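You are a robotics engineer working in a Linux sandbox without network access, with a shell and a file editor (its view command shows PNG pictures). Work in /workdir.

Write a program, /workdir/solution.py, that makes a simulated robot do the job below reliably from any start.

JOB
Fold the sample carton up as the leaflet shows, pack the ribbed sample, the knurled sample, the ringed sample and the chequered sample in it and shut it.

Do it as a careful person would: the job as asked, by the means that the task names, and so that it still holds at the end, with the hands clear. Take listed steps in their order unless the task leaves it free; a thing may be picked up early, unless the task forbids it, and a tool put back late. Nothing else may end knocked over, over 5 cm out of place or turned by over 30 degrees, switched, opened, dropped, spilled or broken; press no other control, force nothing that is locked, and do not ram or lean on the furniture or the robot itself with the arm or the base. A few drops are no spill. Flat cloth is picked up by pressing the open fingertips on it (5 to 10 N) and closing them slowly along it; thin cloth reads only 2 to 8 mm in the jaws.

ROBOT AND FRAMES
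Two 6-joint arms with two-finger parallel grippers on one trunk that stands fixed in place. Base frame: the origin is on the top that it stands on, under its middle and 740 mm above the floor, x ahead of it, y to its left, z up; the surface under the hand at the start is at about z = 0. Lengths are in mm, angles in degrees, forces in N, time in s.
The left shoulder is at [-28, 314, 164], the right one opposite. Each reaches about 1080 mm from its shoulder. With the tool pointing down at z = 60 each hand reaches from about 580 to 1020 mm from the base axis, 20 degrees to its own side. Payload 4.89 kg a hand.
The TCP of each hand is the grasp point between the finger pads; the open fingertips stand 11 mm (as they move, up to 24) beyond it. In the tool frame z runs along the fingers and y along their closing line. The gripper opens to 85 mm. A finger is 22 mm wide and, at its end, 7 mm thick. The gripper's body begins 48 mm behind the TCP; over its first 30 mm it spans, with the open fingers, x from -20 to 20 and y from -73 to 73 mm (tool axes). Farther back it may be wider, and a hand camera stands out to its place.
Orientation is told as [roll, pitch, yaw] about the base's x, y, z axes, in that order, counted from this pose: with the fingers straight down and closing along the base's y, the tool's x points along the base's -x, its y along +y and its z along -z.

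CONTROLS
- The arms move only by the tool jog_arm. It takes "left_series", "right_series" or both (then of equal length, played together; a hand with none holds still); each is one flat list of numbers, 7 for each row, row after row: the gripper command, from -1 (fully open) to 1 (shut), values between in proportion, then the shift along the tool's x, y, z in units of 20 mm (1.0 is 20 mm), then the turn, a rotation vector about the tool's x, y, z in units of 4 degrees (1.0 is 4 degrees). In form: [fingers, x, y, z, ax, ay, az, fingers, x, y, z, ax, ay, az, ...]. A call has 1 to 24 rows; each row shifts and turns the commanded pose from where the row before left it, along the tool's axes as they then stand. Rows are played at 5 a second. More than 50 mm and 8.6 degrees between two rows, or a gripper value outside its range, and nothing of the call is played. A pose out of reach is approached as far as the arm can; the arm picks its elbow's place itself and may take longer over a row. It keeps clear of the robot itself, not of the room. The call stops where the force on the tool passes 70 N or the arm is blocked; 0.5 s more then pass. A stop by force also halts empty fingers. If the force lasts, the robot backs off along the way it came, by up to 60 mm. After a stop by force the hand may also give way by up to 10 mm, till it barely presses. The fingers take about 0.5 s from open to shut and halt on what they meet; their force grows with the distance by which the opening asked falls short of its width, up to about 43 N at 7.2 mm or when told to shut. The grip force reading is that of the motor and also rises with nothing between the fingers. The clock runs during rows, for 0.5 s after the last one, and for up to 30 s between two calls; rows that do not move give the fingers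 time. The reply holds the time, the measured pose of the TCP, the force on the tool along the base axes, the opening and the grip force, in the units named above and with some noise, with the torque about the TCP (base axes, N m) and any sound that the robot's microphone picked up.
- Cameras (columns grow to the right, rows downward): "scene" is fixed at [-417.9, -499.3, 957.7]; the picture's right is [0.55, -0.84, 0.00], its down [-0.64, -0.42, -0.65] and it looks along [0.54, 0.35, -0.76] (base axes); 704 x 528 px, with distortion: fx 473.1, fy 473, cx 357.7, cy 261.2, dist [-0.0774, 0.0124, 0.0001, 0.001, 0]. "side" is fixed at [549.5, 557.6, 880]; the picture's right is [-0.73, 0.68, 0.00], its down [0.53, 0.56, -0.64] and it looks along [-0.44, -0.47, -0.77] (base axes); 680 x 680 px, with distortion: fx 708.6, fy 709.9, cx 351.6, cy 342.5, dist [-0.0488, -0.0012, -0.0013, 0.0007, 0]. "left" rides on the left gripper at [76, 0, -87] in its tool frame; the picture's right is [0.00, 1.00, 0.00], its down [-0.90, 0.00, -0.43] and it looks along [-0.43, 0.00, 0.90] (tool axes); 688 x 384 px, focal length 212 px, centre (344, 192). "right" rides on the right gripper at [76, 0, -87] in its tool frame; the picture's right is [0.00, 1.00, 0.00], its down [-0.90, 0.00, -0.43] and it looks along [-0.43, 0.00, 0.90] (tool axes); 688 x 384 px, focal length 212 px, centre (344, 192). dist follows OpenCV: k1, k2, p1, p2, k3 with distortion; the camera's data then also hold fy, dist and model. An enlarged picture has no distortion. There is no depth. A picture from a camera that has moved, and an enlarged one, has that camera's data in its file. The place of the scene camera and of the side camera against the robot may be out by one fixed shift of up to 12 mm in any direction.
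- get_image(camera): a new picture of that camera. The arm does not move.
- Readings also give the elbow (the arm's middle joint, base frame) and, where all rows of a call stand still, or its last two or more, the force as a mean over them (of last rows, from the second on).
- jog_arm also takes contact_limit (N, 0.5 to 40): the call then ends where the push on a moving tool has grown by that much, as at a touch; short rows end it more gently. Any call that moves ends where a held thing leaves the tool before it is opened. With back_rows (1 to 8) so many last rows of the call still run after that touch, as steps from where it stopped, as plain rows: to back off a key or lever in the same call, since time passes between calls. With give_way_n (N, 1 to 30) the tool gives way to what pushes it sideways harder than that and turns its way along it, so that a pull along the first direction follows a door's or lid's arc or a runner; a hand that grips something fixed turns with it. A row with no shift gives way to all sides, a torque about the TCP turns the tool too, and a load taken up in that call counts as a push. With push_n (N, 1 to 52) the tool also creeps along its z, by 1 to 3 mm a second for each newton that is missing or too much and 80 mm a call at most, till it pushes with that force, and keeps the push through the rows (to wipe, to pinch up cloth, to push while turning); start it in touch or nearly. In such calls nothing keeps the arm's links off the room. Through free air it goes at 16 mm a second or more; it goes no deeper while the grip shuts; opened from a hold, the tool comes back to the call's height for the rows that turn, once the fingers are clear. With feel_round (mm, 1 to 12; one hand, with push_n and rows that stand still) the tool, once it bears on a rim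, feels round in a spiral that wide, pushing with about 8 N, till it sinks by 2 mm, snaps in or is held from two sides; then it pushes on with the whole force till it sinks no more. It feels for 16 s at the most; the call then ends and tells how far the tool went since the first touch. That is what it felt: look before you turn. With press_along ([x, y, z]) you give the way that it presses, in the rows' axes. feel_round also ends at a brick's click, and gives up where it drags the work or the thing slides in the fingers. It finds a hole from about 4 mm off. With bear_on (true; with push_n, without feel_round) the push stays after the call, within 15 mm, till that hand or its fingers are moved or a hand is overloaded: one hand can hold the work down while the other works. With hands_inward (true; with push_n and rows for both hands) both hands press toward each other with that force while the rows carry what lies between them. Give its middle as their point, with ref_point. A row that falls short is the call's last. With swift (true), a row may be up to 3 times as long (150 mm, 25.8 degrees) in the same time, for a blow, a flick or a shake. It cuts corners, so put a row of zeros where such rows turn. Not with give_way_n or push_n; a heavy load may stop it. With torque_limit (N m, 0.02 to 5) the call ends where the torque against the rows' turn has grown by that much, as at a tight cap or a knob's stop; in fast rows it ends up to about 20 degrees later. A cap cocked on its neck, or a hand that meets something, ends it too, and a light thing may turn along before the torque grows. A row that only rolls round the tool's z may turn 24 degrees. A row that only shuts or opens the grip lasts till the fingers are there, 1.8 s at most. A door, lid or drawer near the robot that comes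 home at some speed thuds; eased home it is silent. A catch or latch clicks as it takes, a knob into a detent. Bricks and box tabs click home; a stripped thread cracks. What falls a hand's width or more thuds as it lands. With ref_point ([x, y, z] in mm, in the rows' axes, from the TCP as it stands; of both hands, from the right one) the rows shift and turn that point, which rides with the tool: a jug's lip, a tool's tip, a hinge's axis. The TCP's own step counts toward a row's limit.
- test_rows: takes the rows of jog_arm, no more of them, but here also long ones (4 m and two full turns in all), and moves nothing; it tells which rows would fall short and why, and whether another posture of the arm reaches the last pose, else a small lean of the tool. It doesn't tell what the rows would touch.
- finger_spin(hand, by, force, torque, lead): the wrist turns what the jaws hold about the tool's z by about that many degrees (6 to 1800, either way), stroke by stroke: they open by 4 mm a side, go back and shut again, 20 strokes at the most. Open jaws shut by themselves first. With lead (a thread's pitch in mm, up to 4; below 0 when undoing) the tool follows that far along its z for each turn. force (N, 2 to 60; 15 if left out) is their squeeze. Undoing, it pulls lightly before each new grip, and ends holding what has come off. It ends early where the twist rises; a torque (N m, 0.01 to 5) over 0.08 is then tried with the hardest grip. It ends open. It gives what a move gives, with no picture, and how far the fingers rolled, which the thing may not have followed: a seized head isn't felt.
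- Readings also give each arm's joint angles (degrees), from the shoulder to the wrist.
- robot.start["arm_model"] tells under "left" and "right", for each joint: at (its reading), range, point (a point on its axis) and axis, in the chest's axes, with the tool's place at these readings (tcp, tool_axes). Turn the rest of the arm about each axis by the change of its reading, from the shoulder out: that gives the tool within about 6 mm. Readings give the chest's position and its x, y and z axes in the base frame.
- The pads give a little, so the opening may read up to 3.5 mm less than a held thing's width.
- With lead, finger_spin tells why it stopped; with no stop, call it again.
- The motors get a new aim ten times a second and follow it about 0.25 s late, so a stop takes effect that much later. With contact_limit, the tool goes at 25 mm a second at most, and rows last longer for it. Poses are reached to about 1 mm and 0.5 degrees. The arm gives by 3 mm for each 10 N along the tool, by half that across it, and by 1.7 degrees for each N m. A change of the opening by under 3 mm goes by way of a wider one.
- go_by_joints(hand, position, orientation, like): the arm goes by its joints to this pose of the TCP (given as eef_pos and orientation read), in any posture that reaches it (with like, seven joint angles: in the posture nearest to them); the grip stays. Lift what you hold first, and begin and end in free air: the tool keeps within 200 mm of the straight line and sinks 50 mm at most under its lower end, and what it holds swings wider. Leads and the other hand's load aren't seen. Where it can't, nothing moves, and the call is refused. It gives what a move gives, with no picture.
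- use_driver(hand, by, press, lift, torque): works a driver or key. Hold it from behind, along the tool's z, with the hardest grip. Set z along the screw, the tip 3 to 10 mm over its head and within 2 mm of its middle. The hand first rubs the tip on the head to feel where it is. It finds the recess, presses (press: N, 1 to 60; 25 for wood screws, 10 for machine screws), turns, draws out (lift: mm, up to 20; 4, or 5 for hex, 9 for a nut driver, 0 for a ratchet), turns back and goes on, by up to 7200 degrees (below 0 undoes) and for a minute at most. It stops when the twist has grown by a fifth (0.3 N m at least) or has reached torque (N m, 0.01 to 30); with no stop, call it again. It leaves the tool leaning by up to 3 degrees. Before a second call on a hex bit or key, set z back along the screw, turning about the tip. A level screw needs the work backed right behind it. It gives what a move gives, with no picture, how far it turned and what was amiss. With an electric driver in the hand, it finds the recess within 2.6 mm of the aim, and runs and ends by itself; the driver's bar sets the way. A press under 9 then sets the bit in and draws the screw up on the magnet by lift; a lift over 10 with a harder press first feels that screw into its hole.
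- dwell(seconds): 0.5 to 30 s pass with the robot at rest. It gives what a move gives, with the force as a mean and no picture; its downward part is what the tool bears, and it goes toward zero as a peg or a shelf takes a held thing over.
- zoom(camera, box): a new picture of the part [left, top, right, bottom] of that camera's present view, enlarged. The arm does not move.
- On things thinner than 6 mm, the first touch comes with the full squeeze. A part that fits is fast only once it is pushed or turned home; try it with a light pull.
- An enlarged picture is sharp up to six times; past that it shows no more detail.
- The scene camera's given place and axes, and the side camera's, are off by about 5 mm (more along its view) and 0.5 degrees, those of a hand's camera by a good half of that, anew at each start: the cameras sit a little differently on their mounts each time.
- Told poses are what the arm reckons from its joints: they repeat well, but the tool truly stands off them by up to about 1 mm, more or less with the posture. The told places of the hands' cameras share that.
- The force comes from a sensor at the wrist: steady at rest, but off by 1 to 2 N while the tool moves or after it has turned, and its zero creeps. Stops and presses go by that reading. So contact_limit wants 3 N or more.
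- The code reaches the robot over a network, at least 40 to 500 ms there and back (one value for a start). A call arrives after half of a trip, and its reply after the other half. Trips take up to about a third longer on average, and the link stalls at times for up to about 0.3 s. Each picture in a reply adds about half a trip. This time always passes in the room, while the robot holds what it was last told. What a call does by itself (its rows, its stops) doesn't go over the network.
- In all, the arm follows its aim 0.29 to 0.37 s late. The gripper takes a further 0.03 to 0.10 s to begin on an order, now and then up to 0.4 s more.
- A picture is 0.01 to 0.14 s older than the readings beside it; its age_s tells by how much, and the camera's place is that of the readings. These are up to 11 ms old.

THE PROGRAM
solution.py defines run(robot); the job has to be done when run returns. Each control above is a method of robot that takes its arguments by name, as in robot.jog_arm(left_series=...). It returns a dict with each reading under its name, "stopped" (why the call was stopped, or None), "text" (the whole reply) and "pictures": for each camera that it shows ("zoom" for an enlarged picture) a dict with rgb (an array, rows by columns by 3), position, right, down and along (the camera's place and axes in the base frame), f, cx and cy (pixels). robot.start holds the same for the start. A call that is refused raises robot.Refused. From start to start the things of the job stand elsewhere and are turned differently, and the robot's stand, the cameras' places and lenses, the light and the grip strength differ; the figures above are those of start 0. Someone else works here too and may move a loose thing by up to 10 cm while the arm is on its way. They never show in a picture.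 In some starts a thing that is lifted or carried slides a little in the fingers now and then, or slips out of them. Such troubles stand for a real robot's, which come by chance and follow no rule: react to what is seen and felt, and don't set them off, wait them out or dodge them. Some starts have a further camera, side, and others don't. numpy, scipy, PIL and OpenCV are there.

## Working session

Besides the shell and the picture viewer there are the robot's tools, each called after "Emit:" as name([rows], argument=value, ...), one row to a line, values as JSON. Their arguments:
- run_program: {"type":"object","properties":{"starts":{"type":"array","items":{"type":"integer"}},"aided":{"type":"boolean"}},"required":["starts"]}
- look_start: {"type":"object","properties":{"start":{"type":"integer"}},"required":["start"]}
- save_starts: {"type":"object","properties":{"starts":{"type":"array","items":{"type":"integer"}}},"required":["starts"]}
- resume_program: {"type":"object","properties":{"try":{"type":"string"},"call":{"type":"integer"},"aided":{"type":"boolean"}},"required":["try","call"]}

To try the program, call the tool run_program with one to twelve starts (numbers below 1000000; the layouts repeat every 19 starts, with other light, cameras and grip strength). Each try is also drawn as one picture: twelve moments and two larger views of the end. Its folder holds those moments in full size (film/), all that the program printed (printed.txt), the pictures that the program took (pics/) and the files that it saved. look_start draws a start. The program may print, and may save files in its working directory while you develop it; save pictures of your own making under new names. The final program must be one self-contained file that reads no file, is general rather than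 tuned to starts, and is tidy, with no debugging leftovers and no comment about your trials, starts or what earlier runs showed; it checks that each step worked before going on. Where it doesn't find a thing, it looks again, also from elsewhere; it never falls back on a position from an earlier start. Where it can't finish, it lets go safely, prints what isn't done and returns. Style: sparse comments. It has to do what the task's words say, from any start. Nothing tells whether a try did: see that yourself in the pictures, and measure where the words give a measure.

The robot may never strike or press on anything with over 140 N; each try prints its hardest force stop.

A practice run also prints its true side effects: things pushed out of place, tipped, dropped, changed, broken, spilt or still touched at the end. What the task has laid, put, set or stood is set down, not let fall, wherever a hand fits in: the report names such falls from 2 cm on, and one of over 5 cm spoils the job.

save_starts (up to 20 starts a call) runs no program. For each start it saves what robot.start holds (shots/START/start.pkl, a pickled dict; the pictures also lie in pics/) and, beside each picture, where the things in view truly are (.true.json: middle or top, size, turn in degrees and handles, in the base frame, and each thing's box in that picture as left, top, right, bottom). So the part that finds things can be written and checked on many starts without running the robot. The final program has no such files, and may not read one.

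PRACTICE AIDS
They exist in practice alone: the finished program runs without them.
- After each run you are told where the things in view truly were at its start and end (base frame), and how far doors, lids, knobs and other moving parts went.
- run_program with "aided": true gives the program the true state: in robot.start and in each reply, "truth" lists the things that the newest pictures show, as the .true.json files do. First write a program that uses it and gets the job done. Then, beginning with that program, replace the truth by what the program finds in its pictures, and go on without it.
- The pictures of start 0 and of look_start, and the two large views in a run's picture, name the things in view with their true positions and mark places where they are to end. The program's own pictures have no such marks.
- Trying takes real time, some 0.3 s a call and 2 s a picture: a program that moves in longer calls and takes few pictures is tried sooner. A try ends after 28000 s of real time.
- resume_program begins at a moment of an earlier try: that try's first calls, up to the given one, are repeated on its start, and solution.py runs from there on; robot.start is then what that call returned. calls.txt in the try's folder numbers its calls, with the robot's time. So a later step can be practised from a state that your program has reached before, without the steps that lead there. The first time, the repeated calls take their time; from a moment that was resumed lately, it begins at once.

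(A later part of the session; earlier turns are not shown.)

```bash
cd /workdir; ls; wc -l lib0.py kin.py core.py model.py ops.py act.py plan.py see.py job.py; cat mk.sh; cat lib0.py core.py
```

```text
__pycache__
a.png
act.py
aid.py
b.png
bak
bak2
bak3
bak4
bak5
c.png
chk.py
chk2.py
core.py
dbg.py
dry.py
drydir
drys.sh
e.py
job.py
kin.py
last.sh
layouts.py
lg.sh
lib0.py
mk.sh
mkres.py
model.py
mont.py
ops.py
pics
pk.py
plan.py
pm.py
probe.py
r.png
res.py
res_tab.py
runs
see.py
seq.sh
shots
solution.py
st.py
start0
tmp
vis.py
vt.py
   53 lib0.py
  121 kin.py
  139 core.py
  100 model.py
  194 ops.py
  176 act.py
  241 plan.py
  289 see.py
  476 job.py
 1789 total
cat lib0.py kin.py core.py model.py ops.py act.py plan.py see.py job.py "$@" > solution.py; python3 -m py_compile solution.py
"""Folds the sample carton with two hands, packs the four samples in it and shuts it."""
import math
import re
from collections import Counter
from contextlib import suppress
from functools import cached_property, partial

import cv2
import numpy as np
from scipy import ndimage
from scipy.sparse import csr_matrix
from scipy.sparse.csgraph import dijkstra
from scipy.spatial import cKDTree
from scipy.spatial.transform import Rotation as Rot

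X, Y, Z = np.eye(3)
SIDE = {'left': 1., 'right': -1.}
OTHER = {'left': 'right', 'right': 'left'}


class Failed(Exception):
    pass


def V(*a):
    return np.array(a, float)


def unit(a):
    return a / np.linalg.norm(a, axis=-1, keepdims=True)


def dot(a, b):
    return (a * b).sum(-1)


def cs(a):
    return math.cos(math.radians(a)), math.sin(math.radians(a))


def level(a):
    return V(*cs(a), 0)


def rv(axis, deg):
    return cv2.Rodrigues(unit(axis) * math.radians(deg))[0]


def tool(cam, toward=X, tilt=0.):
    """Fingers down with the camera on the side cam, then the wrist leant toward a level direction."""
    return rv(np.cross(Z, toward), tilt) @ np.stack([cam, np.cross(cam, Z), -Z], 1)




def tip_corner(R, way):
    """From the middle of the shut fingertips to their corner that leads along way."""
    return sum(R[:, i] * half * np.clip(200 * (R[:, i] @ way), -1, 1) for i, half in ((0, 11), (1, 6.5)))


class Path:
    """Fingertip places, tool axes and openings."""

    def __init__(self, steps):
        steps = list(steps)
        if not steps:
            raise Failed('the fingers find no room')
        self.tip, self.R, self.w = (np.array(x, float) for x in zip(*steps))

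    def __len__(self):
        return len(self.w)

    def __iter__(self):
        return zip(self.tip, self.R, self.w)

    def __getitem__(self, i):
        return Path([(self.tip[k], self.R[k], self.w[k]) for k in np.atleast_1d(np.arange(len(self))[i])])

    def __add__(self, other):
        return Path([*self, *other])

    def shifted(self, d):
        return Path(zip(self.tip + d, self.R, self.w))

    def placed(self, at):
        return Path(zip(to_base(at, self.tip), rv(Z, at[2]) @ self.R, self.w))

    def opened(self, w):
        """The same poses of the wrist with another opening."""
        return Path(zip(self.tcp + self.R[:, :, 2] * tip_z(w), self.R, np.full(len(self), w)))

    def few(self, n):
        return self[np.unique(np.linspace(0, len(self) - 1, n).astype(int))]

    @property
    def tcp(self):
        return self.tip - self.R[:, :, 2] * tip_z(self.w)[:, None]

    def arm(self, h):
        return Arm(h, self.tcp, self.R, self.w)

    def dense(self, step=45., turn=8.):
        out = [next(iter(self))]
        for (p, R, w), (q, Q, v) in zip(self, list(self)[1:]):
            r = Rot.from_matrix(R.T @ Q).as_rotvec()
            far = np.linalg.norm(q - Q[:, 2] * tip_z(v) - p + R[:, 2] * tip_z(w))
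            n = max(1, math.ceil(far / step), math.ceil(np.degrees(np.linalg.norm(r)) / turn))
            out += [(p + (q - p) * k / n, R @ cv2.Rodrigues(r * k / n)[0], w + (v - w) * k / n) for k in range(1, n + 1)]
        return Path(out)

    def rows(self):
        P, R, out = self.tcp, self.R, []
        for k in range(1, len(self)):
            out += [np.clip(1 - 2 * self.w[k] / 85, -1, 1), *(R[k - 1].T @ (P[k] - P[k - 1]) / 20),
                    *(Rot.from_matrix(R[k - 1].T @ R[k]).as_rotvec(degrees=True) / 4)]
        return [float(x) for x in out]


def pose(tip, R, w=0.):
    return Path([(tip, R, w)])


def joined(paths):
    return Path(step for path in paths for step in path)


def evened(paths):
    """The paths of both hands, the shorter one waiting at its end."""
    n = max(map(len, paths.values()))
    return {h: p[np.minimum(np.arange(n), len(p) - 1)] for h, p in paths.items()}


class Hands:
    """Plays paths and keeps track of where the hands were told to be."""

    def __init__(self, robot):
        self.robot, self.last, self.clicks = robot, robot.start, 0
        self.at = {h: self.read(h, self.width(h)) for h in SIDE}

    def read(self, h, w=None):
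        w = self.at[h].w[0] if w is None else w
        R = Rot.from_euler('xyz', self.last[h + '_orientation'], degrees=True).as_matrix() * (-1, 1, -1)
        return pose(V(*self.last[h + '_eef_pos']) + R[:, 2] * tip_z(w), R, w)

    def force(self, h):
        return V(*self.last[h + '_wrist_force'])

    def width(self, h):
        return self.last[h + '_grip_width']

    def play(self, paths, step=45., carrying=False, **options):
        """Runs the paths; tells why if the robot stopped on the way."""
        for _ in range(60):
            paths = evened({h: (self.at[h] + p).dense(step) for h, p in paths.items()})
            n = max(map(len, paths.values()))
            self.last = self.robot.jog_arm(**{h + '_series': p[:25].rows() for h, p in paths.items()}, **options)
            self.clicks += str(self.last.get('heard')).count('click')
            stop = self.last['stopped']
            row = re.search(r'row (\d+)', stop or '')
            done = min(n - 1, int(row[1]) if row else 24)
            for h, p in paths.items():
                off = np.linalg.norm(self.read(h, p.w[done]).tip - p.tip[done])
                slack = (4 if h + ' hand out of reach' in self.last['text'] else 14) + np.linalg.norm(self.force(h)) / 2
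                if not stop and 'push_n' not in options and off > slack:
                    stop = 'the %s arm fell short' % h
            for h, p in paths.items():
                self.at[h] = self.read(h, p.w[done]) if stop or 'push_n' in options else p[done]
            # Card that springs off a pushing finger counts as a lost load; that is no reason to end.
            if stop and (carrying or 'left the tool' not in stop):
                return stop
            if not stop and done == n - 1:
                return None
            paths = {h: p[done + (not stop):] for h, p in paths.items()}
        return 'the hands make no headway'

    def possible(self, paths):
        rows = {h + '_series': p.few(25).rows() for h, p in paths.items()}
        try:
            return 'fall short' not in self.robot.test_rows(**rows)['text']
        except self.robot.Refused:
            return True

    def must(self, paths, **options):
        stop = self.play(paths, **options)
        if stop:
            raise Failed(stop)

    def grip(self, h, w):
        self.must({h: self.at[h].opened(w)[[0, 0, 0]]})

    def dwell(self, seconds):
        self.last = self.robot.dwell(seconds=seconds)
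```

```bash
cd /workdir; cat model.py ops.py
```

```text
# The carton, in a frame at the middle of its base: u along x, v along y toward the front wall

def mirrored(half):
    return half + [(-u, v) for u, v in half[::-1]]


def blank():
    """Each panel of the flat blank: parent, a point on its crease, the way out from there, outline."""
    P = {'base': (None, None, None, mirrored([(81.5, -86.5), (81.5, 86.5)])),
         'front': ('base', (0, 86.5), Y, mirrored([(82, 86.5), (82, 138)])),
         'top': ('front', (0, 138), Y, mirrored([(79, 138), (79, 145.5)])),
         'inner': ('top', (0, 145.5), Y, mirrored([(78, 145.5), (76, 192.7)])),
         'back': ('base', (0, -86.5), -Y, mirrored([(81, -137.5), (81, -86.5)])),
         'lid': ('back', (0, -137.5), -Y, mirrored([(76.5, -300.5), (76.5, -137.5)])),
         'flap': ('lid', (0, -300.5), -Y, mirrored([(60, -344), (71, -300.5)]))}
    for s in (1, -1):
        P['side', s] = 'base', (81.5 * s, 0), X * s, [(u * s, v) for u, v in ((81.5, -83), (131.5, -83), (131.5, 83), (81.5, 83))]
        P['wing', s] = 'lid', (76.5 * s, 0), X * s, [
            (u * s, v) for u, v in ((76.5, -294), (119.5, -277), (119.5, -190), (107, -167), (90, -149), (76.5, -142))]
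        for t in (1, -1):
            P['ear', s, t] = ('side', s), (0, 83 * t), Y * t, [
                (u * s, v * t) for u, v in ((84, 83), (130, 83), (130, 121), (120.5, 141.5), (84, 141.5))]
    return P


PANELS = blank()
DOUBLE_WALL = {'front': 90, 'top': 80, 'inner': 100, **{('side', s): 89.5 for s in (1, -1)},
               **{('ear', s, t): 90 if t > 0 else 85 for s in (1, -1) for t in (1, -1)}}
LID = 'lid', 'flap', ('wing', 1), ('wing', -1)
SHUT = {'back': 88, 'lid': 93, 'flap': 86, ('wing', 1): 92, ('wing', -1): 92}


class Shape:
    """The carton in its own frame with its creases at the given angles."""

    def __init__(self, folds):
        self.folds, self.T = folds, {}
        for name, (parent, crease, out, _) in PANELS.items():
            R, t = self.T[parent] if parent else (np.eye(3), 0 * Z)
            if folds.get(name):
                c, Q = V(*crease, 1.5), rv(V(out[1], -out[0], 0), folds[name])
                R, t = R @ Q, R @ (c - Q @ c) + t
            self.T[name] = R, t

    @cached_property
    def raised(self):
        return [name for name, panel in PANELS.items() if self.points(name, panel[3])[:, 2].max() > 4]

    @cached_property
    def rim(self):
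        rim = []
        for name, panel in PANELS.items():
            corners = self.points(name, panel[3])
            for a, b in zip(corners, np.roll(corners, 1, 0)):
                rim += list(np.linspace(a, b, 1 + int(np.linalg.norm(a - b) / 25), endpoint=False))
        # A flat panel may lie under the mast's foot, but not the lid once its edges stand up.
        if 'flap' in self.raised:
            rim += list(self.points('lid', [(u, v) for u in (-76, -25, 25, 76) for v in (-140, -180, -220, -260)], 5))
        return np.array(rim)

    @cached_property
    def tall(self):
        return self.rim[self.rim[:, 2] > 85][::2]

    def frames(self, at):
        """The axes and origins of all panels in the base frame."""
        R, t = (np.array(x) for x in zip(*self.T.values()))
        return rv(Z, at[2]) @ R, to_base(at, t)

    def points(self, name, uv, z=1.5):
        R, t = self.T[name]
        return np.c_[uv, np.full(len(uv), z)] @ R.T + t

    def __getitem__(self, name):
        return self.folds.get(name, 0)

    def but(self, changes):
        return Shape({**self.folds, **changes})

    def gap(self, balls, names=None):
        """Distance of rows of balls to the named panels, else to the raised ones."""
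        d = np.full(len(balls), 99.)
        for name in names or self.raised:
            (R, t), uv = self.T[name], np.array(PANELS[name][3])
            p = (balls[..., :3] - t) @ R
            off = p - np.clip(p, [*uv.min(0), 0], [*uv.max(0), 3])
            d = np.minimum(d, (np.linalg.norm(off, axis=-1) - balls[..., 3]).min(-1))
        return d


def to_base(at, p):
    return p @ rv(Z, at[2]).T + V(at[0], at[1], 0)


def to_carton(at, p):
    q = np.array(p, float)
    q[..., :3] = (q[..., :3] - V(at[0], at[1], 0)) @ rv(Z, at[2])
    return q


def pry_path(hinge, out, depth, R, over=0., top=52):
    """A shut finger bears on a flat panel's edge, takes it up by friction and lets it go."""
    arc = [(a, depth - over) for a in (0, 1, 3, 7, 12, *range(17, top, 7), top, top)] + [(top, depth + 8), (top * .6, depth + 16)]
    back = -tip_corner(R, -out - Z)
    return Path((hinge + (out * cs(a)[0] + Z * cs(a)[1]) * r + (out * cs(a)[1] - Z * cs(a)[0]) * 1.3 + back, R, 0.)
                for a, r in arc)


def fold_path(hinge, out, depth, R, top):
    """The finger gets under the raised edge and pushes the panel over to the angle top."""
    reach = depth - 12
    points = [out * (depth + 8) + Z * 2]
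    for a in (18, 26, 34, 43, 53, 65, 78):
        points.append(out * (depth * cs(a)[0] + 1.5 * cs(a)[1]) + Z * np.clip(depth * cs(a)[1] - 13, 2, reach))
    for a in np.linspace(90, top, 8):
        points.append((out * cs(a)[0] + Z * cs(a)[1]) * reach + (out * cs(a)[1] - Z * cs(a)[0]) * 1.5)
    return Path((hinge + p - tip_corner(R, -out - Z), R, 0.) for p in points)


def ear_path(s, t, cam, lean, start):
    """The nearly shut fingers take an ear like a fork and turn it round its hinge."""
    def step(a, w=4.5, z=27., aside=0.):
        d = Y * t * cs(a)[0] - X * s * cs(a)[1]
        tilt = lean @ d
        return V(s * (81.5 + aside), t * 83, z) + d * (50 - .35 * tilt), tool(d * cam, d, tilt), w
    return Path([step(start, 44, 62, 4), step(start, 44, 27, 4), step(start + 1, 20, 27, 2), step(start + 5)] +
                [step(a) for a in [*np.linspace(start + 5, 156, 21), *[156] * 8, *np.linspace(156, 94, 9)]] +
                [step(90, 30), step(90, 30), step(90, 30, 65)])


def front_edge(u):
    return 47.2 if abs(u) < 12 else 50.2


def stand_path(u, R):
    """The finger's side takes up the lifted edge of the three front panels, which bend at their foot."""
    chord = 59 + front_edge(u)
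    angles = 3, 4, 6, 9, 12, 16, 20, 25, 30, 35, 40, 46, 52, 58, 58, 58
    arc = [(0, chord + 8, 0)] + [(a, chord - np.interp(a, [0, 18], [2, 3]), 4) for a in angles]
    arc += [(50, chord, 8), (35, chord + 6, 12), (25, chord + 16, 12)]
    return Path((V(u, 86.5 + r * cs(a)[0], max(1.5, r * cs(a)[1] - sink)) - tip_corner(R, -Y - Z), R, 0.) for a, r, sink in arc)


def roll_path(u, R):
    """A finger rolls the raised front panels over the ears; the two fingers then close on the double wall."""
    way = lambda a: Y * cs(a)[0] + Z * cs(a)[1]
    steps = [(165 + front_edge(u), 2, 0), (161 + front_edge(u), 2, 0)]
    for b in (32, 39, 46, 53, 60, 70, 80, *range(90, 163, 8), 163, 164, 165, 166, 167, 168, *range(176, 217, 8)):
        foot, top = np.interp(b, [32, 122], [16, 90]), np.interp(b, [32, 122, 162, 192], [4, 12, 52, 80])
        r = np.interp(b, [90, 114, 162, 164, 168, 216], [front_edge(u), 18, 18, 37, 32, 30])
        _, v, z = V(0, 86.5, 1.5) + way(foot) * 51.5 + way(foot + top) * 7.5 + way(b) * r + way(b - 90) * 1.5
        w = np.interp(b, [164, 168], [0, 50])
        steps.append((v + np.interp(b, [90, 130], [12.5, 6.5]) + w / 2, max(2, z - np.interp(b, [90, 114], [19, 0])), w))
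    steps += [(83, z, w) for z, w in ((31, 48), (27, 46), (23, 44), (20, 40), (19, 30), (19, 18), *[(19, 8.5)] * 4)]
    return Path((V(u, v, z - tip_corner(R, -Z)[2]), R, w) for v, z, w in steps)


def gather_path(u, R, front):
    """The open fingers straddle a rolled wall that has sprung back, push it upright and close on it."""
    steps = [(88.5 + 51.5 * cs(a)[0], max(3, 56 * cs(a)[1] - 11), 85) for a in np.linspace(min(front, 89), 89, 8)]
    steps = [(steps[0][0] + 12, z, 85) for z in (70, steps[0][1])] + steps
    steps += [(89.5, z, w) for z, w in ((46, 64), (46, 45), (42, 39), (33, 33), (26, 29), (20, 26), (19, 21), (19, 15))]
    return Path((V(u, v - w / 2, z - tip_corner(R, -Z)[2]), R, w) for v, z, w in steps + [(87.25, 19, 8.5)] * 4)


def on_lid(p, back, lid, flap=0.):
    """Where a point of the flat blank beyond the back crease gets to with the creases at these angles."""
    for v, a in ((-300.5, flap), (-137.5, lid), (-86.5, back)):
        p = V(0, v, 1.5) + rv(-X, a) @ (p - V(0, v, 1.5))
    return p


def lift_path(s, cam, first, last, back, lid):
    """A pinch on a wing, which pivots between the pads, swings the lid and the back wall up."""
    def step(a, lean, w=0., off=0.):
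        R = tool(Y * cam, Y, lean)
        return on_lid(V(s * 74, -240, 34), min(a, 90), lid + max(0, a - 90)) + R[:, 2] * (9 - off), R, w
    up = [step(*x) for x in np.linspace((back, first), (92, last), 20)]
    down = [step(92 - a, last - a) for a in (0, 0, 7, 14, 21, 28, 35)]
    return Path([step(back, first, 30, 40), step(back, first, 30), *[step(back, first)] * 3, *up, *down,
                 *[step(57, last - 35, 30)] * 3, step(57, last - 35, 30, 45)])


def lid_pose(u, R, lid):
    """One open finger bears on the lid; the other comes to stand behind the back wall."""
    ahead = R[:, 1] * np.sign(R[1, 1])
    r = np.interp(lid, [0, 30, 68, 90], [141, 70, 69, 64])
    return pose(on_lid(V(u, -137.5 - r, 0), 90, lid) - ahead * np.interp(lid, [0, 15, 55, 68, 90], [45, 41.5, 41.5, 39, 35])
                - tip_corner(R * (1, 0, 1), Y - Z), R, 70.)


def shut_path(u, R, back):
    ahead = R[:, 1] * np.sign(R[1, 1])
    behind = Path((on_lid(V(u, -300.5, 0), a, 0) + R[:, 2] * 22 - ahead * 47.5, R, 70.) for a in np.linspace(max(19, back - 9), 88, 10))
    return sum((lid_pose(u, R, a) for a in range(0, 57, 4)), behind)


def tuck_pose(u, R, lid, flap):
    return pose(on_lid(V(u, -322, 0), 90, lid, flap) - tip_corner(R, -Y - Z), R)


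BASE_SPOTS = [(u, v, 3) for u in (-45, 0, 45) for v in (-62, -30, 0, 30, 62)]
LID_SPOTS = [(u, v, 3) for u in (-40, 0, 40) for v in (-160, -200, -240, -275)]
WALL_SPOTS = [(u, 84, 54.5) for u in (-55, -28, 0, 28, 55)]


def flat_spots(shape):
    front = [(u, v, 3) for u in (-50, 0, 50) for v in (115, 172)]
    return BASE_SPOTS + LID_SPOTS + ([] if 'inner' in shape.raised else front)


def panel_task(shape, name, depth, top, along, spots):
    _, crease, out, _ = PANELS[name]
    edge, ways = abs(np.cross(Z, out)), []
    for x in along:
        hinge = V(*crease, 1.5) + edge * x
        near = [s for s in spots if abs(V(*s) @ edge - x) <= 75]
        for cam in (1, -1):
            for tilt in (0, 15, -15, 30, -30):
                R = tool(out * cam, edge, tilt)
                path = pry_path(hinge, out, depth, R)[0].shifted(out * 8 + Z * 4) + fold_path(hinge, out, depth, R, top)
                ways.append(dict(cost=abs(tilt), path=path, spots=near, args=(hinge, out, depth, R), top=top))
    return Task(name, ways, [shape] + [shape.but({name: a}) for a in (12, 50, 90, 120, top)])


def side_task(shape, name):
    return panel_task(shape, name, 50, 153, (0, 30, -30, 60, -60), BASE_SPOTS)


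def wing_task(shape, name):
    return panel_task(shape, name, 43, 158, (-232, -208, -256), LID_SPOTS)


def flap_task(shape, name):
    return panel_task(shape, name, 43, 102, (0, 30, -30), LID_SPOTS)


def ear_task(shape, name):
    _, s, t = name
    leans = [V(x, y, 0) for x in (0, 15, 30, -15) for y in (0, 15, -15, 30, -30)]
    ways = [dict(cost=np.linalg.norm(lean), path=ear_path(s, t, cam, lean, shape[name] + 3), spots=flat_spots(shape))
            for cam in (1, -1) for lean in leans]
    return Task(name, ways, [shape] + [shape.but({name: a, ('side', s): 88}) for a in (45, 90, 125, 156)])


def stand_task(shape, name):
    ways = [dict(cost=10 * (u == 0), path=stand_path(u, R)[0].shifted(Z * 2.7) + stand_path(u, R), args=(u, R),
                 spots=[s for s in BASE_SPOTS if abs(s[0] - u) < 50])
            for u in (0, 42, -42) for R in (tool(Y), tool(-Y))]
    return Task(name, ways, [shape.but({'front': a, 'top': b, 'inner': b}) for a, b in ((0, 0), (0, 3), (10, 12), (25, 12), (50, 10))])


def roll_task(shape, name):
    presses = [pose(V(u, 81.5 - 8 * max(0, R[1, 2]), 64) - tip_corner(R, -Z), R)
               for u in (0, 28, -28, 52, -52) for R, tilt in HOLDS if tilt < 40]
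    sprung = shape['front'] > 75 or shape['top'] + shape['inner'] > 85
    spots = [s for s in BASE_SPOTS if s[1] <= 0] + (LID_SPOTS if sprung else [])
    ways = [dict(cost=abs(tilt), path=path, spots=spots, stay=path[-1])
            for u in (0, 42, -42) for cam in (1, -1) for tilt in (0, 15, -15, 30, -30) for R in [tool(X * cam, X, tilt)]
            for path in [gather_path(u, R, shape['front']) if sprung else roll_path(u, R)]]
    stages = ((45, 50, 65), (90, 50, 65)) if sprung else ((15, 0, 0), (45, 10, 10), (90, 15, 15), (90, 70, 20))
    shapes = [shape.but({'front': a, 'top': b, 'inner': c}) for a, b, c in stages]
    return Task(name, ways, shapes, presses, [45 * abs(p.R[0, 1, 2]) + 8 * abs(p.R[0, 0, 2]) for p in presses])


def lift_task(shape, name, spots=BASE_SPOTS + WALL_SPOTS):
    ways = [dict(cost=abs(first) + abs(last - 40), path=lift_path(s, cam, first, last, shape['back'], shape['lid']), spots=spots)
            for s in (1, -1) for cam in (1, -1) for first in (0, -15, 15, 30) for last in (40, 48)]
    return Task(name, ways, [shape.but({'back': a}) for a in np.linspace(shape['back'], 92, 6)])


def shut_task(shape, name):
    leans = (0, 15, -15, 30, -30)
    tucks = [(u, rv(Y, aside) @ tool(Y * cam, Y, ahead))
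             for u in (0, 25, -25) for cam in (1, -1) for ahead in (12, 25) for aside in leans]
    then = [tuck_pose(u, R, 68, 25).shifted(Y * 38 + Z * 8) + tuck_pose(u, R, 68, 53) + tuck_pose(u, R, 79, 102) for u, R in tucks]
    ways = [dict(cost=abs(aside), path=shut_path(u, R, min(50, shape['back'])), spots=WALL_SPOTS, args=(u, R),
                 stay=lid_pose(u, R, 68) + lid_pose(u, R, 90))
            for u in (0, 25, -25) for cam in (1, -1) for aside in leans[:3] for R in [rv(Y, aside) @ tool(X * cam, -Y, 28)]]
    stages = (shape['back'], 0), (70, 0), (90, 0), (90, 25), (90, 35), (90, 43), (90, 50), (90, 57)
    shapes = [shape.but({'back': a, 'lid': b, 'flap': 38}) for a, b in stages]
    return Task(name, ways, shapes, then, [-15 * R[2, 2] ** 2 for _, R in tucks], tucks)


SLOTS = [(V(41, 2, 3), Y), (V(-41, -9, 3), Y), (V(11, -52, 3), X), (V(-11, 45, 3), X)]


def sample_pose(foot, across, tilt):
    """The fingers shut on a sample that stands at foot, closing along across."""
    cam = np.cross(across, Z)
    R = tool(cam, cam, tilt)
    return pose(foot + Z * (3.5 - tip_corner(R, -Z)[2]) - cam * tilt / 7, R, 46.)
```

```bash
cd /workdir; cat job.py
```

```text
class Eyes(Planner):
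    """Keeps up with where things are."""

    def __init__(self, robot):
        super().__init__(robot)
        self.cameras = {h: Camera() for h in SIDE}
        self.creases = []
        self.latched = self.sure = self.alarmed = self.handled = False

    def picture(self, h, points=None):
        """A picture from a hand, enlarged round the points if any are given."""
        balls = np.vstack([self.read(k).arm(k).all[0] for k in SIDE] + [MAST])
        if points is None:
            return View(self.cameras[h], self.robot.get_image(camera=h)['pictures'][h], balls)
        whole, at = self.robot.start['pictures'][h], self.read(h)
        p = (points - at.tcp[0] - at.R[0] @ EYE) @ at.R[0] @ LENS.T
        size = V(*whole['rgb'].shape[1::-1])
        p = np.clip(p[:, :2] / np.maximum(p[:, 2:], 1) * whole['f'] + (whole['cx'], whole['cy']), 0, size)
        half = size / 2 * min(1, ((np.ptp(p, axis=0) + 44) / size).max())
        middle = np.clip((p.min(0) + p.max(0)) / 2, half, size - half)
        box = np.rint(np.r_[middle - half, middle + half]).astype(int).tolist()
        return View(self.cameras[h], self.robot.zoom(camera=h, box=box)['pictures']['zoom'], balls)

    def viewpoints(self, points, hands=SIDE, turns=(0, 180), aside=0 * Z):
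        """Poses from which a hand sees most of the points, the best first."""
        middle, found = (points.min(0) + points.max(0)) / 2 * (1, 1, 0) + aside, []
        shifts = [V(x, y, z) for z in (0, 70, 140) for x, y in ((0, 0), (50, 0), (-50, 0), (0, 70), (0, -70), (100, 0), (100, -110))]
        options = [(d, turn + off, np.linalg.norm(d) / 5 + abs(off) / 2)
                   for d in shifts for turn in turns for off in (0, 22, -22, 45, -45)]
        poses = joined(view_pose(middle + Z * 330 + d, self.place[2] + turn) for d, turn, _ in options)
        for h in hands:
            A, room = poses.arm(h), self.room(h, poses, PARK[OTHER[h]], self.place)
            travel = abs(A.q - self.at[h].arm(h).q).max(1)
            for i in np.flatnonzero(room > 14):
                eye = poses.tcp[i] + poses.R[i] @ EYE
                p = (points - eye) @ poses.R[i] @ LENS.T
                seen = (abs(p[:, :2]) < p[:, 2:] * (1.5, .85)).all(1) & ~behind_balls(eye, points, np.vstack([A.all[i], MAST]))
                found.append((options[i][2] + travel[i] / 10 - min(room[i], 35) / 2 - 300 * seen.mean(), h, poses[i]))
        return [f[1:] for f in sorted(found, key=lambda f: f[0])]

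    def go_look(self, points, **options):
        """Takes a hand to the best viewpoint that it can get to; tells which hand."""
        found = self.viewpoints(points, **options)
        for h, goal in found[:12:3] + found[12::1 + len(found) // 9]:
            try:
                self.arrange({h: goal, OTHER[h]: PARK[OTHER[h]]})
                return h
            except Failed:
                self.retreat()
        raise Failed('no hand gets to a place to look from')

    def overview(self, shift):
        views = []
        for x, high in ((420, 600), (150, 520)):
            with suppress(Failed):
                self.arrange({h: view_pose(V(x, 230 * s - 30, high) + shift, 180) for h, s in SIDE.items()})
            views += [self.picture(h) for h in SIDE]
        return views

    def survey(self):
        """Finds the things from high up, and learns the cameras' errors from the flat blank."""
        self.blocks, views = [UNEXPLORED], []
        self.must({h: at.shifted(Z * max(0, 345 - at.tip[0, 2])) for h, at in self.at.items()})
        for shift in OVERVIEWS:
            views += self.overview(shift)
            for camera in self.cameras.values():
                camera.table = np.median(np.vstack([v.colours(TABLE) for v in views if v.camera is camera]), 0)
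            if self.place is None and self.find_leaflet(views):
                self.place = hunt(views, 'card', BLANK_RIM, V(210, 50, 0), (240, 400), 180, 16, 2)
                if self.place is not None:
                    self.calibrate()
                    self.find_leaflet(views)
            if self.place is not None and self.take_stock(views):
                return self.look()
        raise Failed('the blank, the leaflet and the four samples are not all to be seen')

    def find_leaflet(self, views):
        leaflet = hunt(views, 'paper', LEAFLET_RIM, V(400, 0, -90), (200, 400), 90, 20, 3)
        if leaflet is not None:
            self.blocks[0] = *leaflet, 210, 96.5, 270, 146
        return leaflet is not None

    def take_stock(self, views):
        coloured = [hunt(views, name, sample_rim(7), V(250, -100, 0), (300, 500), 45, 12, 3) for name in SAMPLES[:3]]
        coloured = [at for at in coloured if at is not None]
        board = hunt(views, 'board', BOARD_RIM, np.median(coloured, 0), (130, 130), 90, 9, 3) if coloured else None
        if board is None:
            return False
        self.blocks[1:] = [(*board, 158, 45, 25, 0)]
        return all([self.find_sample(views, name, board, 220) for name in SAMPLES])

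    def calibrate(self):
        for _ in range(3):
            views = []
            for h, turns in ((h, turns) for h in SIDE for turns in ((0,), (90, 270), (180,))):
                rim = to_base(self.place, self.shape.rim)
                with suppress(Failed):
                    view = self.picture(self.go_look(rim, hands=[h], turns=turns), rim)
                    place, _ = fit_carton([view], self.place, self.shape, [], (24, 12, 6, 3))
                    if edges_found([view], place, self.shape, 5)[0] > .7 and abs(place - self.place).max() < 20:
                        views.append(view)
                    elif self.look() and abs(place - self.place).max() > 20:
                        views = []
            self.place, _ = fit_carton(views, self.place, self.shape, [], (20, 10, 6, 4, 3, 2, 2), [*self.cameras.values()])
            if all(edges_found([v], self.place, self.shape)[0] > .8 for v in views) and len({v.camera for v in views}) == 2:
                return
            self.look()

    def moved_to(self, place):
        self.samples, self.place = self.samples_with(place), place

    def measure(self, view, place):
        """Fits the carton to a view from a guess of its place; tells the share of its edges that is found."""
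        place, shape = read_carton(view, place, self.shape, self.creases, DOUBLE_WALL if self.latched else ())
        found, tried = edges_found([view], place, shape)
        return found * min(1, tried / 130), place, shape

    def look(self):
        """Looks down on the carton and measures its place and creases; seeks it if it is not where it was."""
        for attempt, aside in enumerate((0 * Z, 0 * Z, V(70, 60, 40), V(60, -90, 70), V(-40, 90, 110))):
            rim = to_base(self.place, self.shape.rim)
            h = self.go_look(rim, aside=aside)
            view = self.picture(h, rim)
            found, place, shape = self.measure(view, self.place)
            if found > .82 - .05 * attempt:
                self.sure = abs(place - self.place).max() < 3
                self.moved_to(place)
                self.shape = shape
                return view
            wide = [self.picture(h)] + (self.overview(OVERVIEWS[attempt - 1]) if attempt > 1 else [])
            guess = hunt(wide, 'card', silhouette(wide[0], self.place, self.shape), self.place, (140, 140), 50, 12, 3)
            if guess is not None:
                better, place, shape = self.measure(wide[0], guess)
                if better > found:
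                    self.moved_to(place)
                    self.shape = shape
        raise Failed('the carton cannot be made out')

    def lid_is_flush(self):
        """Looks at the lowered lid slantwise, since a gap does not show from above."""
        rim = to_base(self.place, self.shape.rim)
        for way in (X, -X, -Y):
            with suppress(Failed):
                view = self.picture(self.go_look(rim, turns=(0, 90, 180, 270), aside=self.ahead(way) * 200 - Z * 70), rim)
                fits = [fit_carton([view], self.place, self.shape.but({**SHUT, 'lid': a}), [], (18, 10, 5, 3)) for a in (93, 86, 79, 70)]
                place, self.shape = max(fits, key=lambda fit: Outline(view, *fit).score(inner=0))
                self.moved_to(place)
                return self.shape['lid'] > 90
        raise Failed('the lid cannot be seen from the side')

    def floor_at(self, at):
        if block_gap(V(*at[:2], 0, 0)[None], self.blocks[1]) < 0:
            return 7
        uv = to_carton(self.place, V(*at[:2], 0))[:2] if self.place is not None else V(999, 999)
        under = (uv @ BOUNDS[:, :2] + BOUNDS[:, 2]).max(1) < 0
        return 3 * any(on and name not in self.shape.raised for name, on in zip(PANELS, under))

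    def find_sample(self, views, name, near, span):
        """Notes where the sample stands, if the views show it within span of near."""
        at = hunt(views, name, sample_rim(self.floor_at(near)), near[:3], (span, span), 45, 8, 2)
        if at is not None:
            at = hunt(views, name, sample_rim(self.floor_at(at)), at, (10, 10), 8, 4, .5)
        if at is not None:
            self.samples[name] = V(*at, self.floor_at(at))
        return at is not None

    def seek_sample(self, name):
        """Looks for a sample that is not where it was: from above, then slantwise from all round."""
        last = self.samples[name]
        around = V(*last[:2], 10) + np.mgrid[-110:111:55, -110:111:55, 0:1].reshape(3, -1).T
        for aside in (0 * Z, *(level(a) * 190 for a in (-90, 0, -45, 90, -135, 45))):
            with suppress(Failed):
                views = [self.picture(self.go_look(around, turns=(0, 90, 180, 270), aside=aside))]
                if self.find_sample(views, name, last, 170):
                    return self.find_board(views)
        for shift in OVERVIEWS:
            if self.find_sample(self.overview(shift), name, V(250, 0, 0), 480):
                return
        raise Failed('the %s sample is nowhere to be seen' % name)

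    def find_board(self, views):
        board = hunt(views, 'board', BOARD_RIM, V(*self.blocks[1][:3]), (120, 120), 30, 9, 3)
        if board is not None and abs(np.cross(level(board[2]), board - self.blocks[1][:3])[2]) > 12:
            self.blocks[1] = (*board, *self.blocks[1][3:])


class Job(Eyes):
    def approach(self, goals):
        """Brings the hands over their goals, and down if the carton is still where it was seen."""
        self.arrange({**PARK, **{h: g.shifted(Z * 62) for h, g in goals.items()}})
        self.confirm(goals)
        self.lower(goals)

    def confirm(self, hands):
        # After an alarm that a fresh look did not bear out, the look counts.
        alarm = carton_moved([self.picture(h) for h in hands], self.place, self.shape)
        self.alarmed = alarm and not (self.alarmed and self.sure)
        if self.alarmed:
            raise Failed('the carton is not where it was')

    def carry(self, way):
        """Slides the carton over the table: by a wall if one stands, else under a pressing finger."""
        way = self.straighten(way)
        h, grip, n = self.grip_for(way)
        if self.shape.raised:
            held = pose(grip.tip[0], grip.R[0], 7.5 if abs(grip.tip[0, 1] - 83) < 1 else 0)
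            self.approach({h: grip.placed(self.place)})
            self.must({h: held[[0, 0, 0]].placed(self.place)})
            if not 1 < self.width(h) - held.w[0] < 6:
                raise Failed('the wall is not between the fingers')
        else:
            grip, held = grip.shifted(Z * 3), grip.shifted(-Z * 6)
            self.approach({h: grip.placed(self.place)})
            self.must({h: held[[0, 0]].placed(self.place)}, step=1.2)
        self.must({h: joined(held.placed(at) for at in [*way[:n], way[n - 1]])})
        self.moved_to(way[n - 1])
        self.must({h: (grip[[0, 0]] + grip.shifted(Z * 50)).placed(self.place)})

    def position(self, tasks, fit):
        """Moves the carton till one of the tasks can be done; tells how."""
        for moves in range(8):
            how, route = self.plan(tasks, fit, moves)
            if len(route) == 1:
                return how
            self.carry(route)
            self.look()
        raise Failed('the carton cannot be brought into reach')

    def prepare(self, tasks):
        """Places the carton, holds it down and brings the other hand to the start of one of the tasks."""
        task, W, way, hold, _ = self.position(tasks, self.fit)
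        self.tried[way['name'], W] += 1
        path, hold = way['path'].placed(self.place), hold.placed(self.place)
        self.approach({W: path[0], OTHER[W]: hold.shifted(Z * 2.5)})
        if not self.possible({W: path}):
            self.tried[way['name'], W] += 1
            raise Failed('the fold is out of reach')
        self.hold(OTHER[W], 40 if hold.tip[0, 2] < 30 else 20)
        return task, W, way

    def ahead(self, d):
        return rv(Z, self.place[2]) @ d

    def fold_panel(self, task, W, way):
        out, args = self.ahead(PANELS[task.name][2]), way['args']
        fold = fold_path(*args, way['top']).placed(self.place)
        if self.shape[task.name] < 25:
            d, over = self.bear(W, pry_path(*args).placed(self.place)[0], out, 17)
            self.must({W: pry_path(*args, over).placed(self.place).shifted(d)})
            fold = fold.shifted(d)
        self.must({W: fold + fold[[-1, -1]]})
        # A crease that is held bent springs back less; the flap is to stay springy.
        self.dwell(.5 if task.name == 'flap' else 9)
        self.must({W: fold[[-3, -5, -7, -8, -9]] + fold[-9].shifted(out * 6 + Z * 50)})

    def fold_ear(self, task, W, way):
        self.must({W: way['path'][1:].placed(self.place)})

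    def stand_front(self, task, W, way):
        u, R = way['args']
        args = V(u, 141.7, 1.5), Y, 3.8 + front_edge(u), R
        d, over = self.bear(W, pry_path(*args).placed(self.place)[0], self.ahead(Y), 16)
        stand = stand_path(u, R)
        self.must({W: (pry_path(*args, over, 45) + stand[0].shifted(Z * 3) + stand).placed(self.place).shifted(d)})

    def roll_front(self, task, W, way):
        """Rolls the front wall over the ears; the other hand then presses on its top till both tabs click home."""
        H, roll = OTHER[W], way['path'].placed(self.place)
        if self.shape['front'] < 75:
            self.clicks = 0
        self.must({W: roll[1:]})
        self.shape = self.shape.but(DOUBLE_WALL)
        self.release()
        presses, used = [task.then[k].placed(self.place) for k in self.follow(task, way, W, self.place)[1][:40]], []
        for press in presses:
            fresh = all(abs(press.R - p.R).max() > .1 or abs(press.tip - p.tip).max() > 40 for p in used)
            if fresh and self.clicks < 2 and len(used) < 5:
                used.append(press)
                with suppress(Failed):
                    self.arrange({H: press})
                    self.press_wall(W, press)
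        self.grip(W, 34)
        self.must({W: self.at[W].shifted(-self.at[W].R[0, :, 2] * 60)})
        self.holder = H
        if self.clicks < 2:
            raise Failed('the tabs do not click home')
        self.latched = True

    def press_wall(self, W, press):
        """Presses the wall down in a tight pinch, which lines the tabs up, then in a loose one, which lets it settle."""
        H = OTHER[W]
        idle = self.force(H)[2]
        for w in (8.5, 14):
            self.grip(W, w)
            for dz in range(9, 34, 3):
                stop = self.play({H: press.shifted(-Z * dz)[[0, 0]]}, step=1.5)
                if stop or self.force(H)[2] - idle > (24 if self.clicks >= 2 else 40):
                    break
            self.play({H: press.shifted(-Z * 3)})
            self.grip(W, 8.5)
            if stop:
                return

    def raise_lid(self, task, W, way):
        path = way['path'].placed(self.place)
        self.must({W: path[[1, 1, 1]]}, step=20)
        self.must({W: path[2:5]})
        if self.width(W) < 1:
            raise Failed('the wing is not between the fingers')
        self.must({W: path[5:26]})
        self.dwell(8)
        self.must({W: path[26:]})

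    def shut_lid(self, task, W, way):
        """One hand brings the lid down, wings inside; the other lets go of the front wall and tucks the flap in."""
        H = OTHER[W]
        lid = lambda *angles: joined(lid_pose(*way['args'], a) for a in angles).placed(self.place)
        self.must({W: way['path'][1:].placed(self.place)})
        self.release()
        self.shape = task.shapes[-1]
        k = self.follow(task, way, W, self.place)[1][0]
        tuck = lambda angles: joined(tuck_pose(*task.then_args[k], a, f) for a, f in angles).placed(self.place)
        self.arrange({H: task.then[k][0].placed(self.place)})
        self.must({W: lid(58, 60, 62, 64, 66, 68, 68)})
        self.must({H: tuck([(68, 25)]).shifted(Z * 8) + tuck((68, f) for f in (25, 40, 50, 58, 66, 74, 74, 82, 90, 96, 102, 102))})
        down = 70, 72, 74, 76, 78, 79, 79
        self.must({W: lid(*down), H: tuck((a, 102) for a in down)})
        self.must({H: self.at[H].shifted(self.ahead(Y * 20 + Z * 6))}, step=7)
        self.must({W: lid(82, 85, 88, 90, 92, 92)})
        at = self.at[W]
        self.must({W: at.shifted(self.ahead(-Y * 6)) + at.shifted(-at.R[0, :, 2] * 70)}, step=10)

    def recover(self, why):
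        print('Trying again:', why)
        self.setbacks += 1
        self.retreat()

    def attempt(self, creases, make_task, act, after):
        """Works at the handiest of the creases and looks at what has come of it."""
        try:
            task, W, way = self.prepare([make_task(self.shape, name) for name in creases])
            act(task, W, way)
            self.release()
            self.shape, self.setbacks = self.shape.but(after(task.name)), 0
        except Failed as why:
            self.recover(why)
        self.look()

    def fold(self, least, creases, make_task, act, after):
        """Works at the creases till each is seen to stand at the least angle or more."""
        self.setbacks, self.creases = 0, [name for crease in creases for name in after(crease)]
        for left in range(4 + 2 * len(creases), -1, -1):
            todo = [name for name in creases if self.shape[name] < least]
            if not todo:
                return
            if left:
                self.attempt(todo, make_task, act, after)
        raise Failed('the card does not stay folded')

    def double_wall(self):
        """A wall that stands though its tabs were not heard is pressed once more."""
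        rolling = ['front'], roll_task, self.roll_front, lambda _: DOUBLE_WALL
        self.fold(82, *rolling)
        if not self.latched:
            self.attempt(*rolling)
            self.fold(82, *rolling)
        self.shape, self.latched = self.shape.but(DOUBLE_WALL), True

    def inside(self, name):
        """How far the sample in the carton keeps off where the wings and the flap come down; None if it is not in it."""
        x, y, yaw, _ = self.samples[name]
        u, v, _ = to_carton(self.place, to_base((x, y, yaw), sample_rim(0)[:, 0])).T
        if max(abs(u).max(), abs(v).max()) < 90:
            return min(72 - abs(u).max(), 73 - v.max())

    def holding(self, h):
        if not 40 < self.width(h) < 50:
            raise Failed('the sample is not between the fingers')

    def free_slots(self, name):
        others = [to_carton(self.place, V(*at[:2], 0)) for other, at in self.samples.items() if other != name]
        free = [all(abs(p - q)[:2].max() > 44 for q in others) for p, _ in SLOTS]
        # The fingers at a side slot reach over the next end slot, so the side slots are filled first.
        slots = [slot for k, slot in enumerate(SLOTS) if free[k] and (k < 2 or not free[k - 2])]
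        if not slots:
            raise Failed('there is no free place in the carton')
        return slots

    def pack_sample(self, name):
        task, h, i, j = self.position([Packing(name, self.samples[name][3], self.shape, self.free_slots(name))], self.fit_sample)
        self.tried[name, h, i] += 1
        seen, grip, put = self.samples[name], task.grips[i].opened(64), task.puts[j].placed(self.place).opened(36)
        self.arrange({**PARK, h: grip.placed(seen).shifted(Z * 62)})
        views = [self.picture(h)]
        if not self.find_sample(views, name, seen, 130):
            self.seek_sample(name)
        if abs(self.samples[name] - seen).max() > 12 or abs(self.samples[name] - seen)[3] > 0:
            self.find_board(views)
            raise Failed('the sample is not where it was')
        self.lower({h: grip.placed(self.samples[name])})
        self.grip(h, 36)
        self.holding(h)
        self.loaded, self.picked, self.handled = h, self.at[h], True
        self.must({h: self.at[h].shifted(Z * 20)}, step=10, carrying=True)
        self.arrange({h: put.shifted(Z * 75)})
        self.holding(h)
        self.confirm([h])
        self.must({h: put.shifted(Z * 30)}, step=22, carrying=True)
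        self.set_down()

    def pack(self):
        """Puts each sample into a slot; one that ends up in the lid's way is set again."""
        self.setbacks, self.creases = 0, []
        for _ in range(16):
            room = {name: self.inside(name) for name in SAMPLES}
            todo = [name for name in SAMPLES if room[name] is not None and room[name] < 0 and self.tried[name] < 2]
            todo += sorted((name for name in SAMPLES if room[name] is None), key=lambda name: self.tried[name] // 2)
            if not todo:
                return
            self.handled = False
            try:
                self.pack_sample(todo[0])
            except Failed as why:
                self.recover(why)
                self.tried[todo[0]] += 1
            view = self.look()
            for name in SAMPLES:
                if not self.find_sample([view], name, self.place, 64) and name == todo[0] and self.handled:
                    self.seek_sample(name)
        raise Failed('not all samples are in the carton')

    def shut(self):
        """Shuts the lid till it is seen to lie flush; one that has sunk too far back is first raised again."""
        self.setbacks, self.creases = 0, ['back', 'lid', 'flap']
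        for _ in range(6):
            if self.shape['back'] + self.shape['lid'] < 25 and self.tried['lift'] < 2:
                self.tried['lift'] += 1
                self.attempt(['back'], partial(lift_task, spots=WALL_SPOTS), self.raise_lid, lambda name: {name: 38})
                continue
            self.attempt(['lid'], shut_task, self.shut_lid, lambda _: SHUT)
            if self.shape['back'] + self.shape['lid'] > 155 and self.lid_is_flush():
                return
        raise Failed('the lid does not stay down')

    def steps(self):
        sides, wings = ([(name, s) for s in (1, -1)] for name in ('side', 'wing'))
        ears = [('ear', s, t) for s in (1, -1) for t in (1, -1)]
        side_up = lambda name: {name: 87, ('ear', name[1], 1): -13, ('ear', name[1], -1): -13}
        front_up = lambda _: {'front': 16, 'top': 7, 'inner': 7}
        back_up = lambda _: {'back': 38, 'lid': self.shape['lid']}
        return {
            'find the carton and the samples': self.survey,
            'fold up the sides': lambda: self.fold(80, sides, side_task, self.fold_panel, side_up),
            'turn in the ears': lambda: self.fold(68, ears, ear_task, self.fold_ear, lambda name: {name: 83}),
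            'raise the front wall': lambda: self.fold(10, ['front'], stand_task, self.stand_front, front_up),
            'roll the front wall over': self.double_wall,
            'crease the flap': lambda: self.fold(42, ['flap'], flap_task, self.fold_panel, lambda name: {name: 53}),
            'crease the wings': lambda: self.fold(86, wings, wing_task, self.fold_panel, lambda name: {name: 93}),
            'raise the back wall': lambda: self.fold(27, ['back'], lift_task, self.raise_lid, back_up),
            'pack the samples': self.pack,
            'shut the lid': self.shut}


def run(robot):
    job = Job(robot)
    steps = job.steps()
    try:
        for title in list(steps):
            steps[title]()
            del steps[title]
    except Exception as why:
        print('Not done: %s. Reason: %s.' % ('; '.join(steps), why))
        with suppress(Failed, robot.Refused):
            job.retreat()
```

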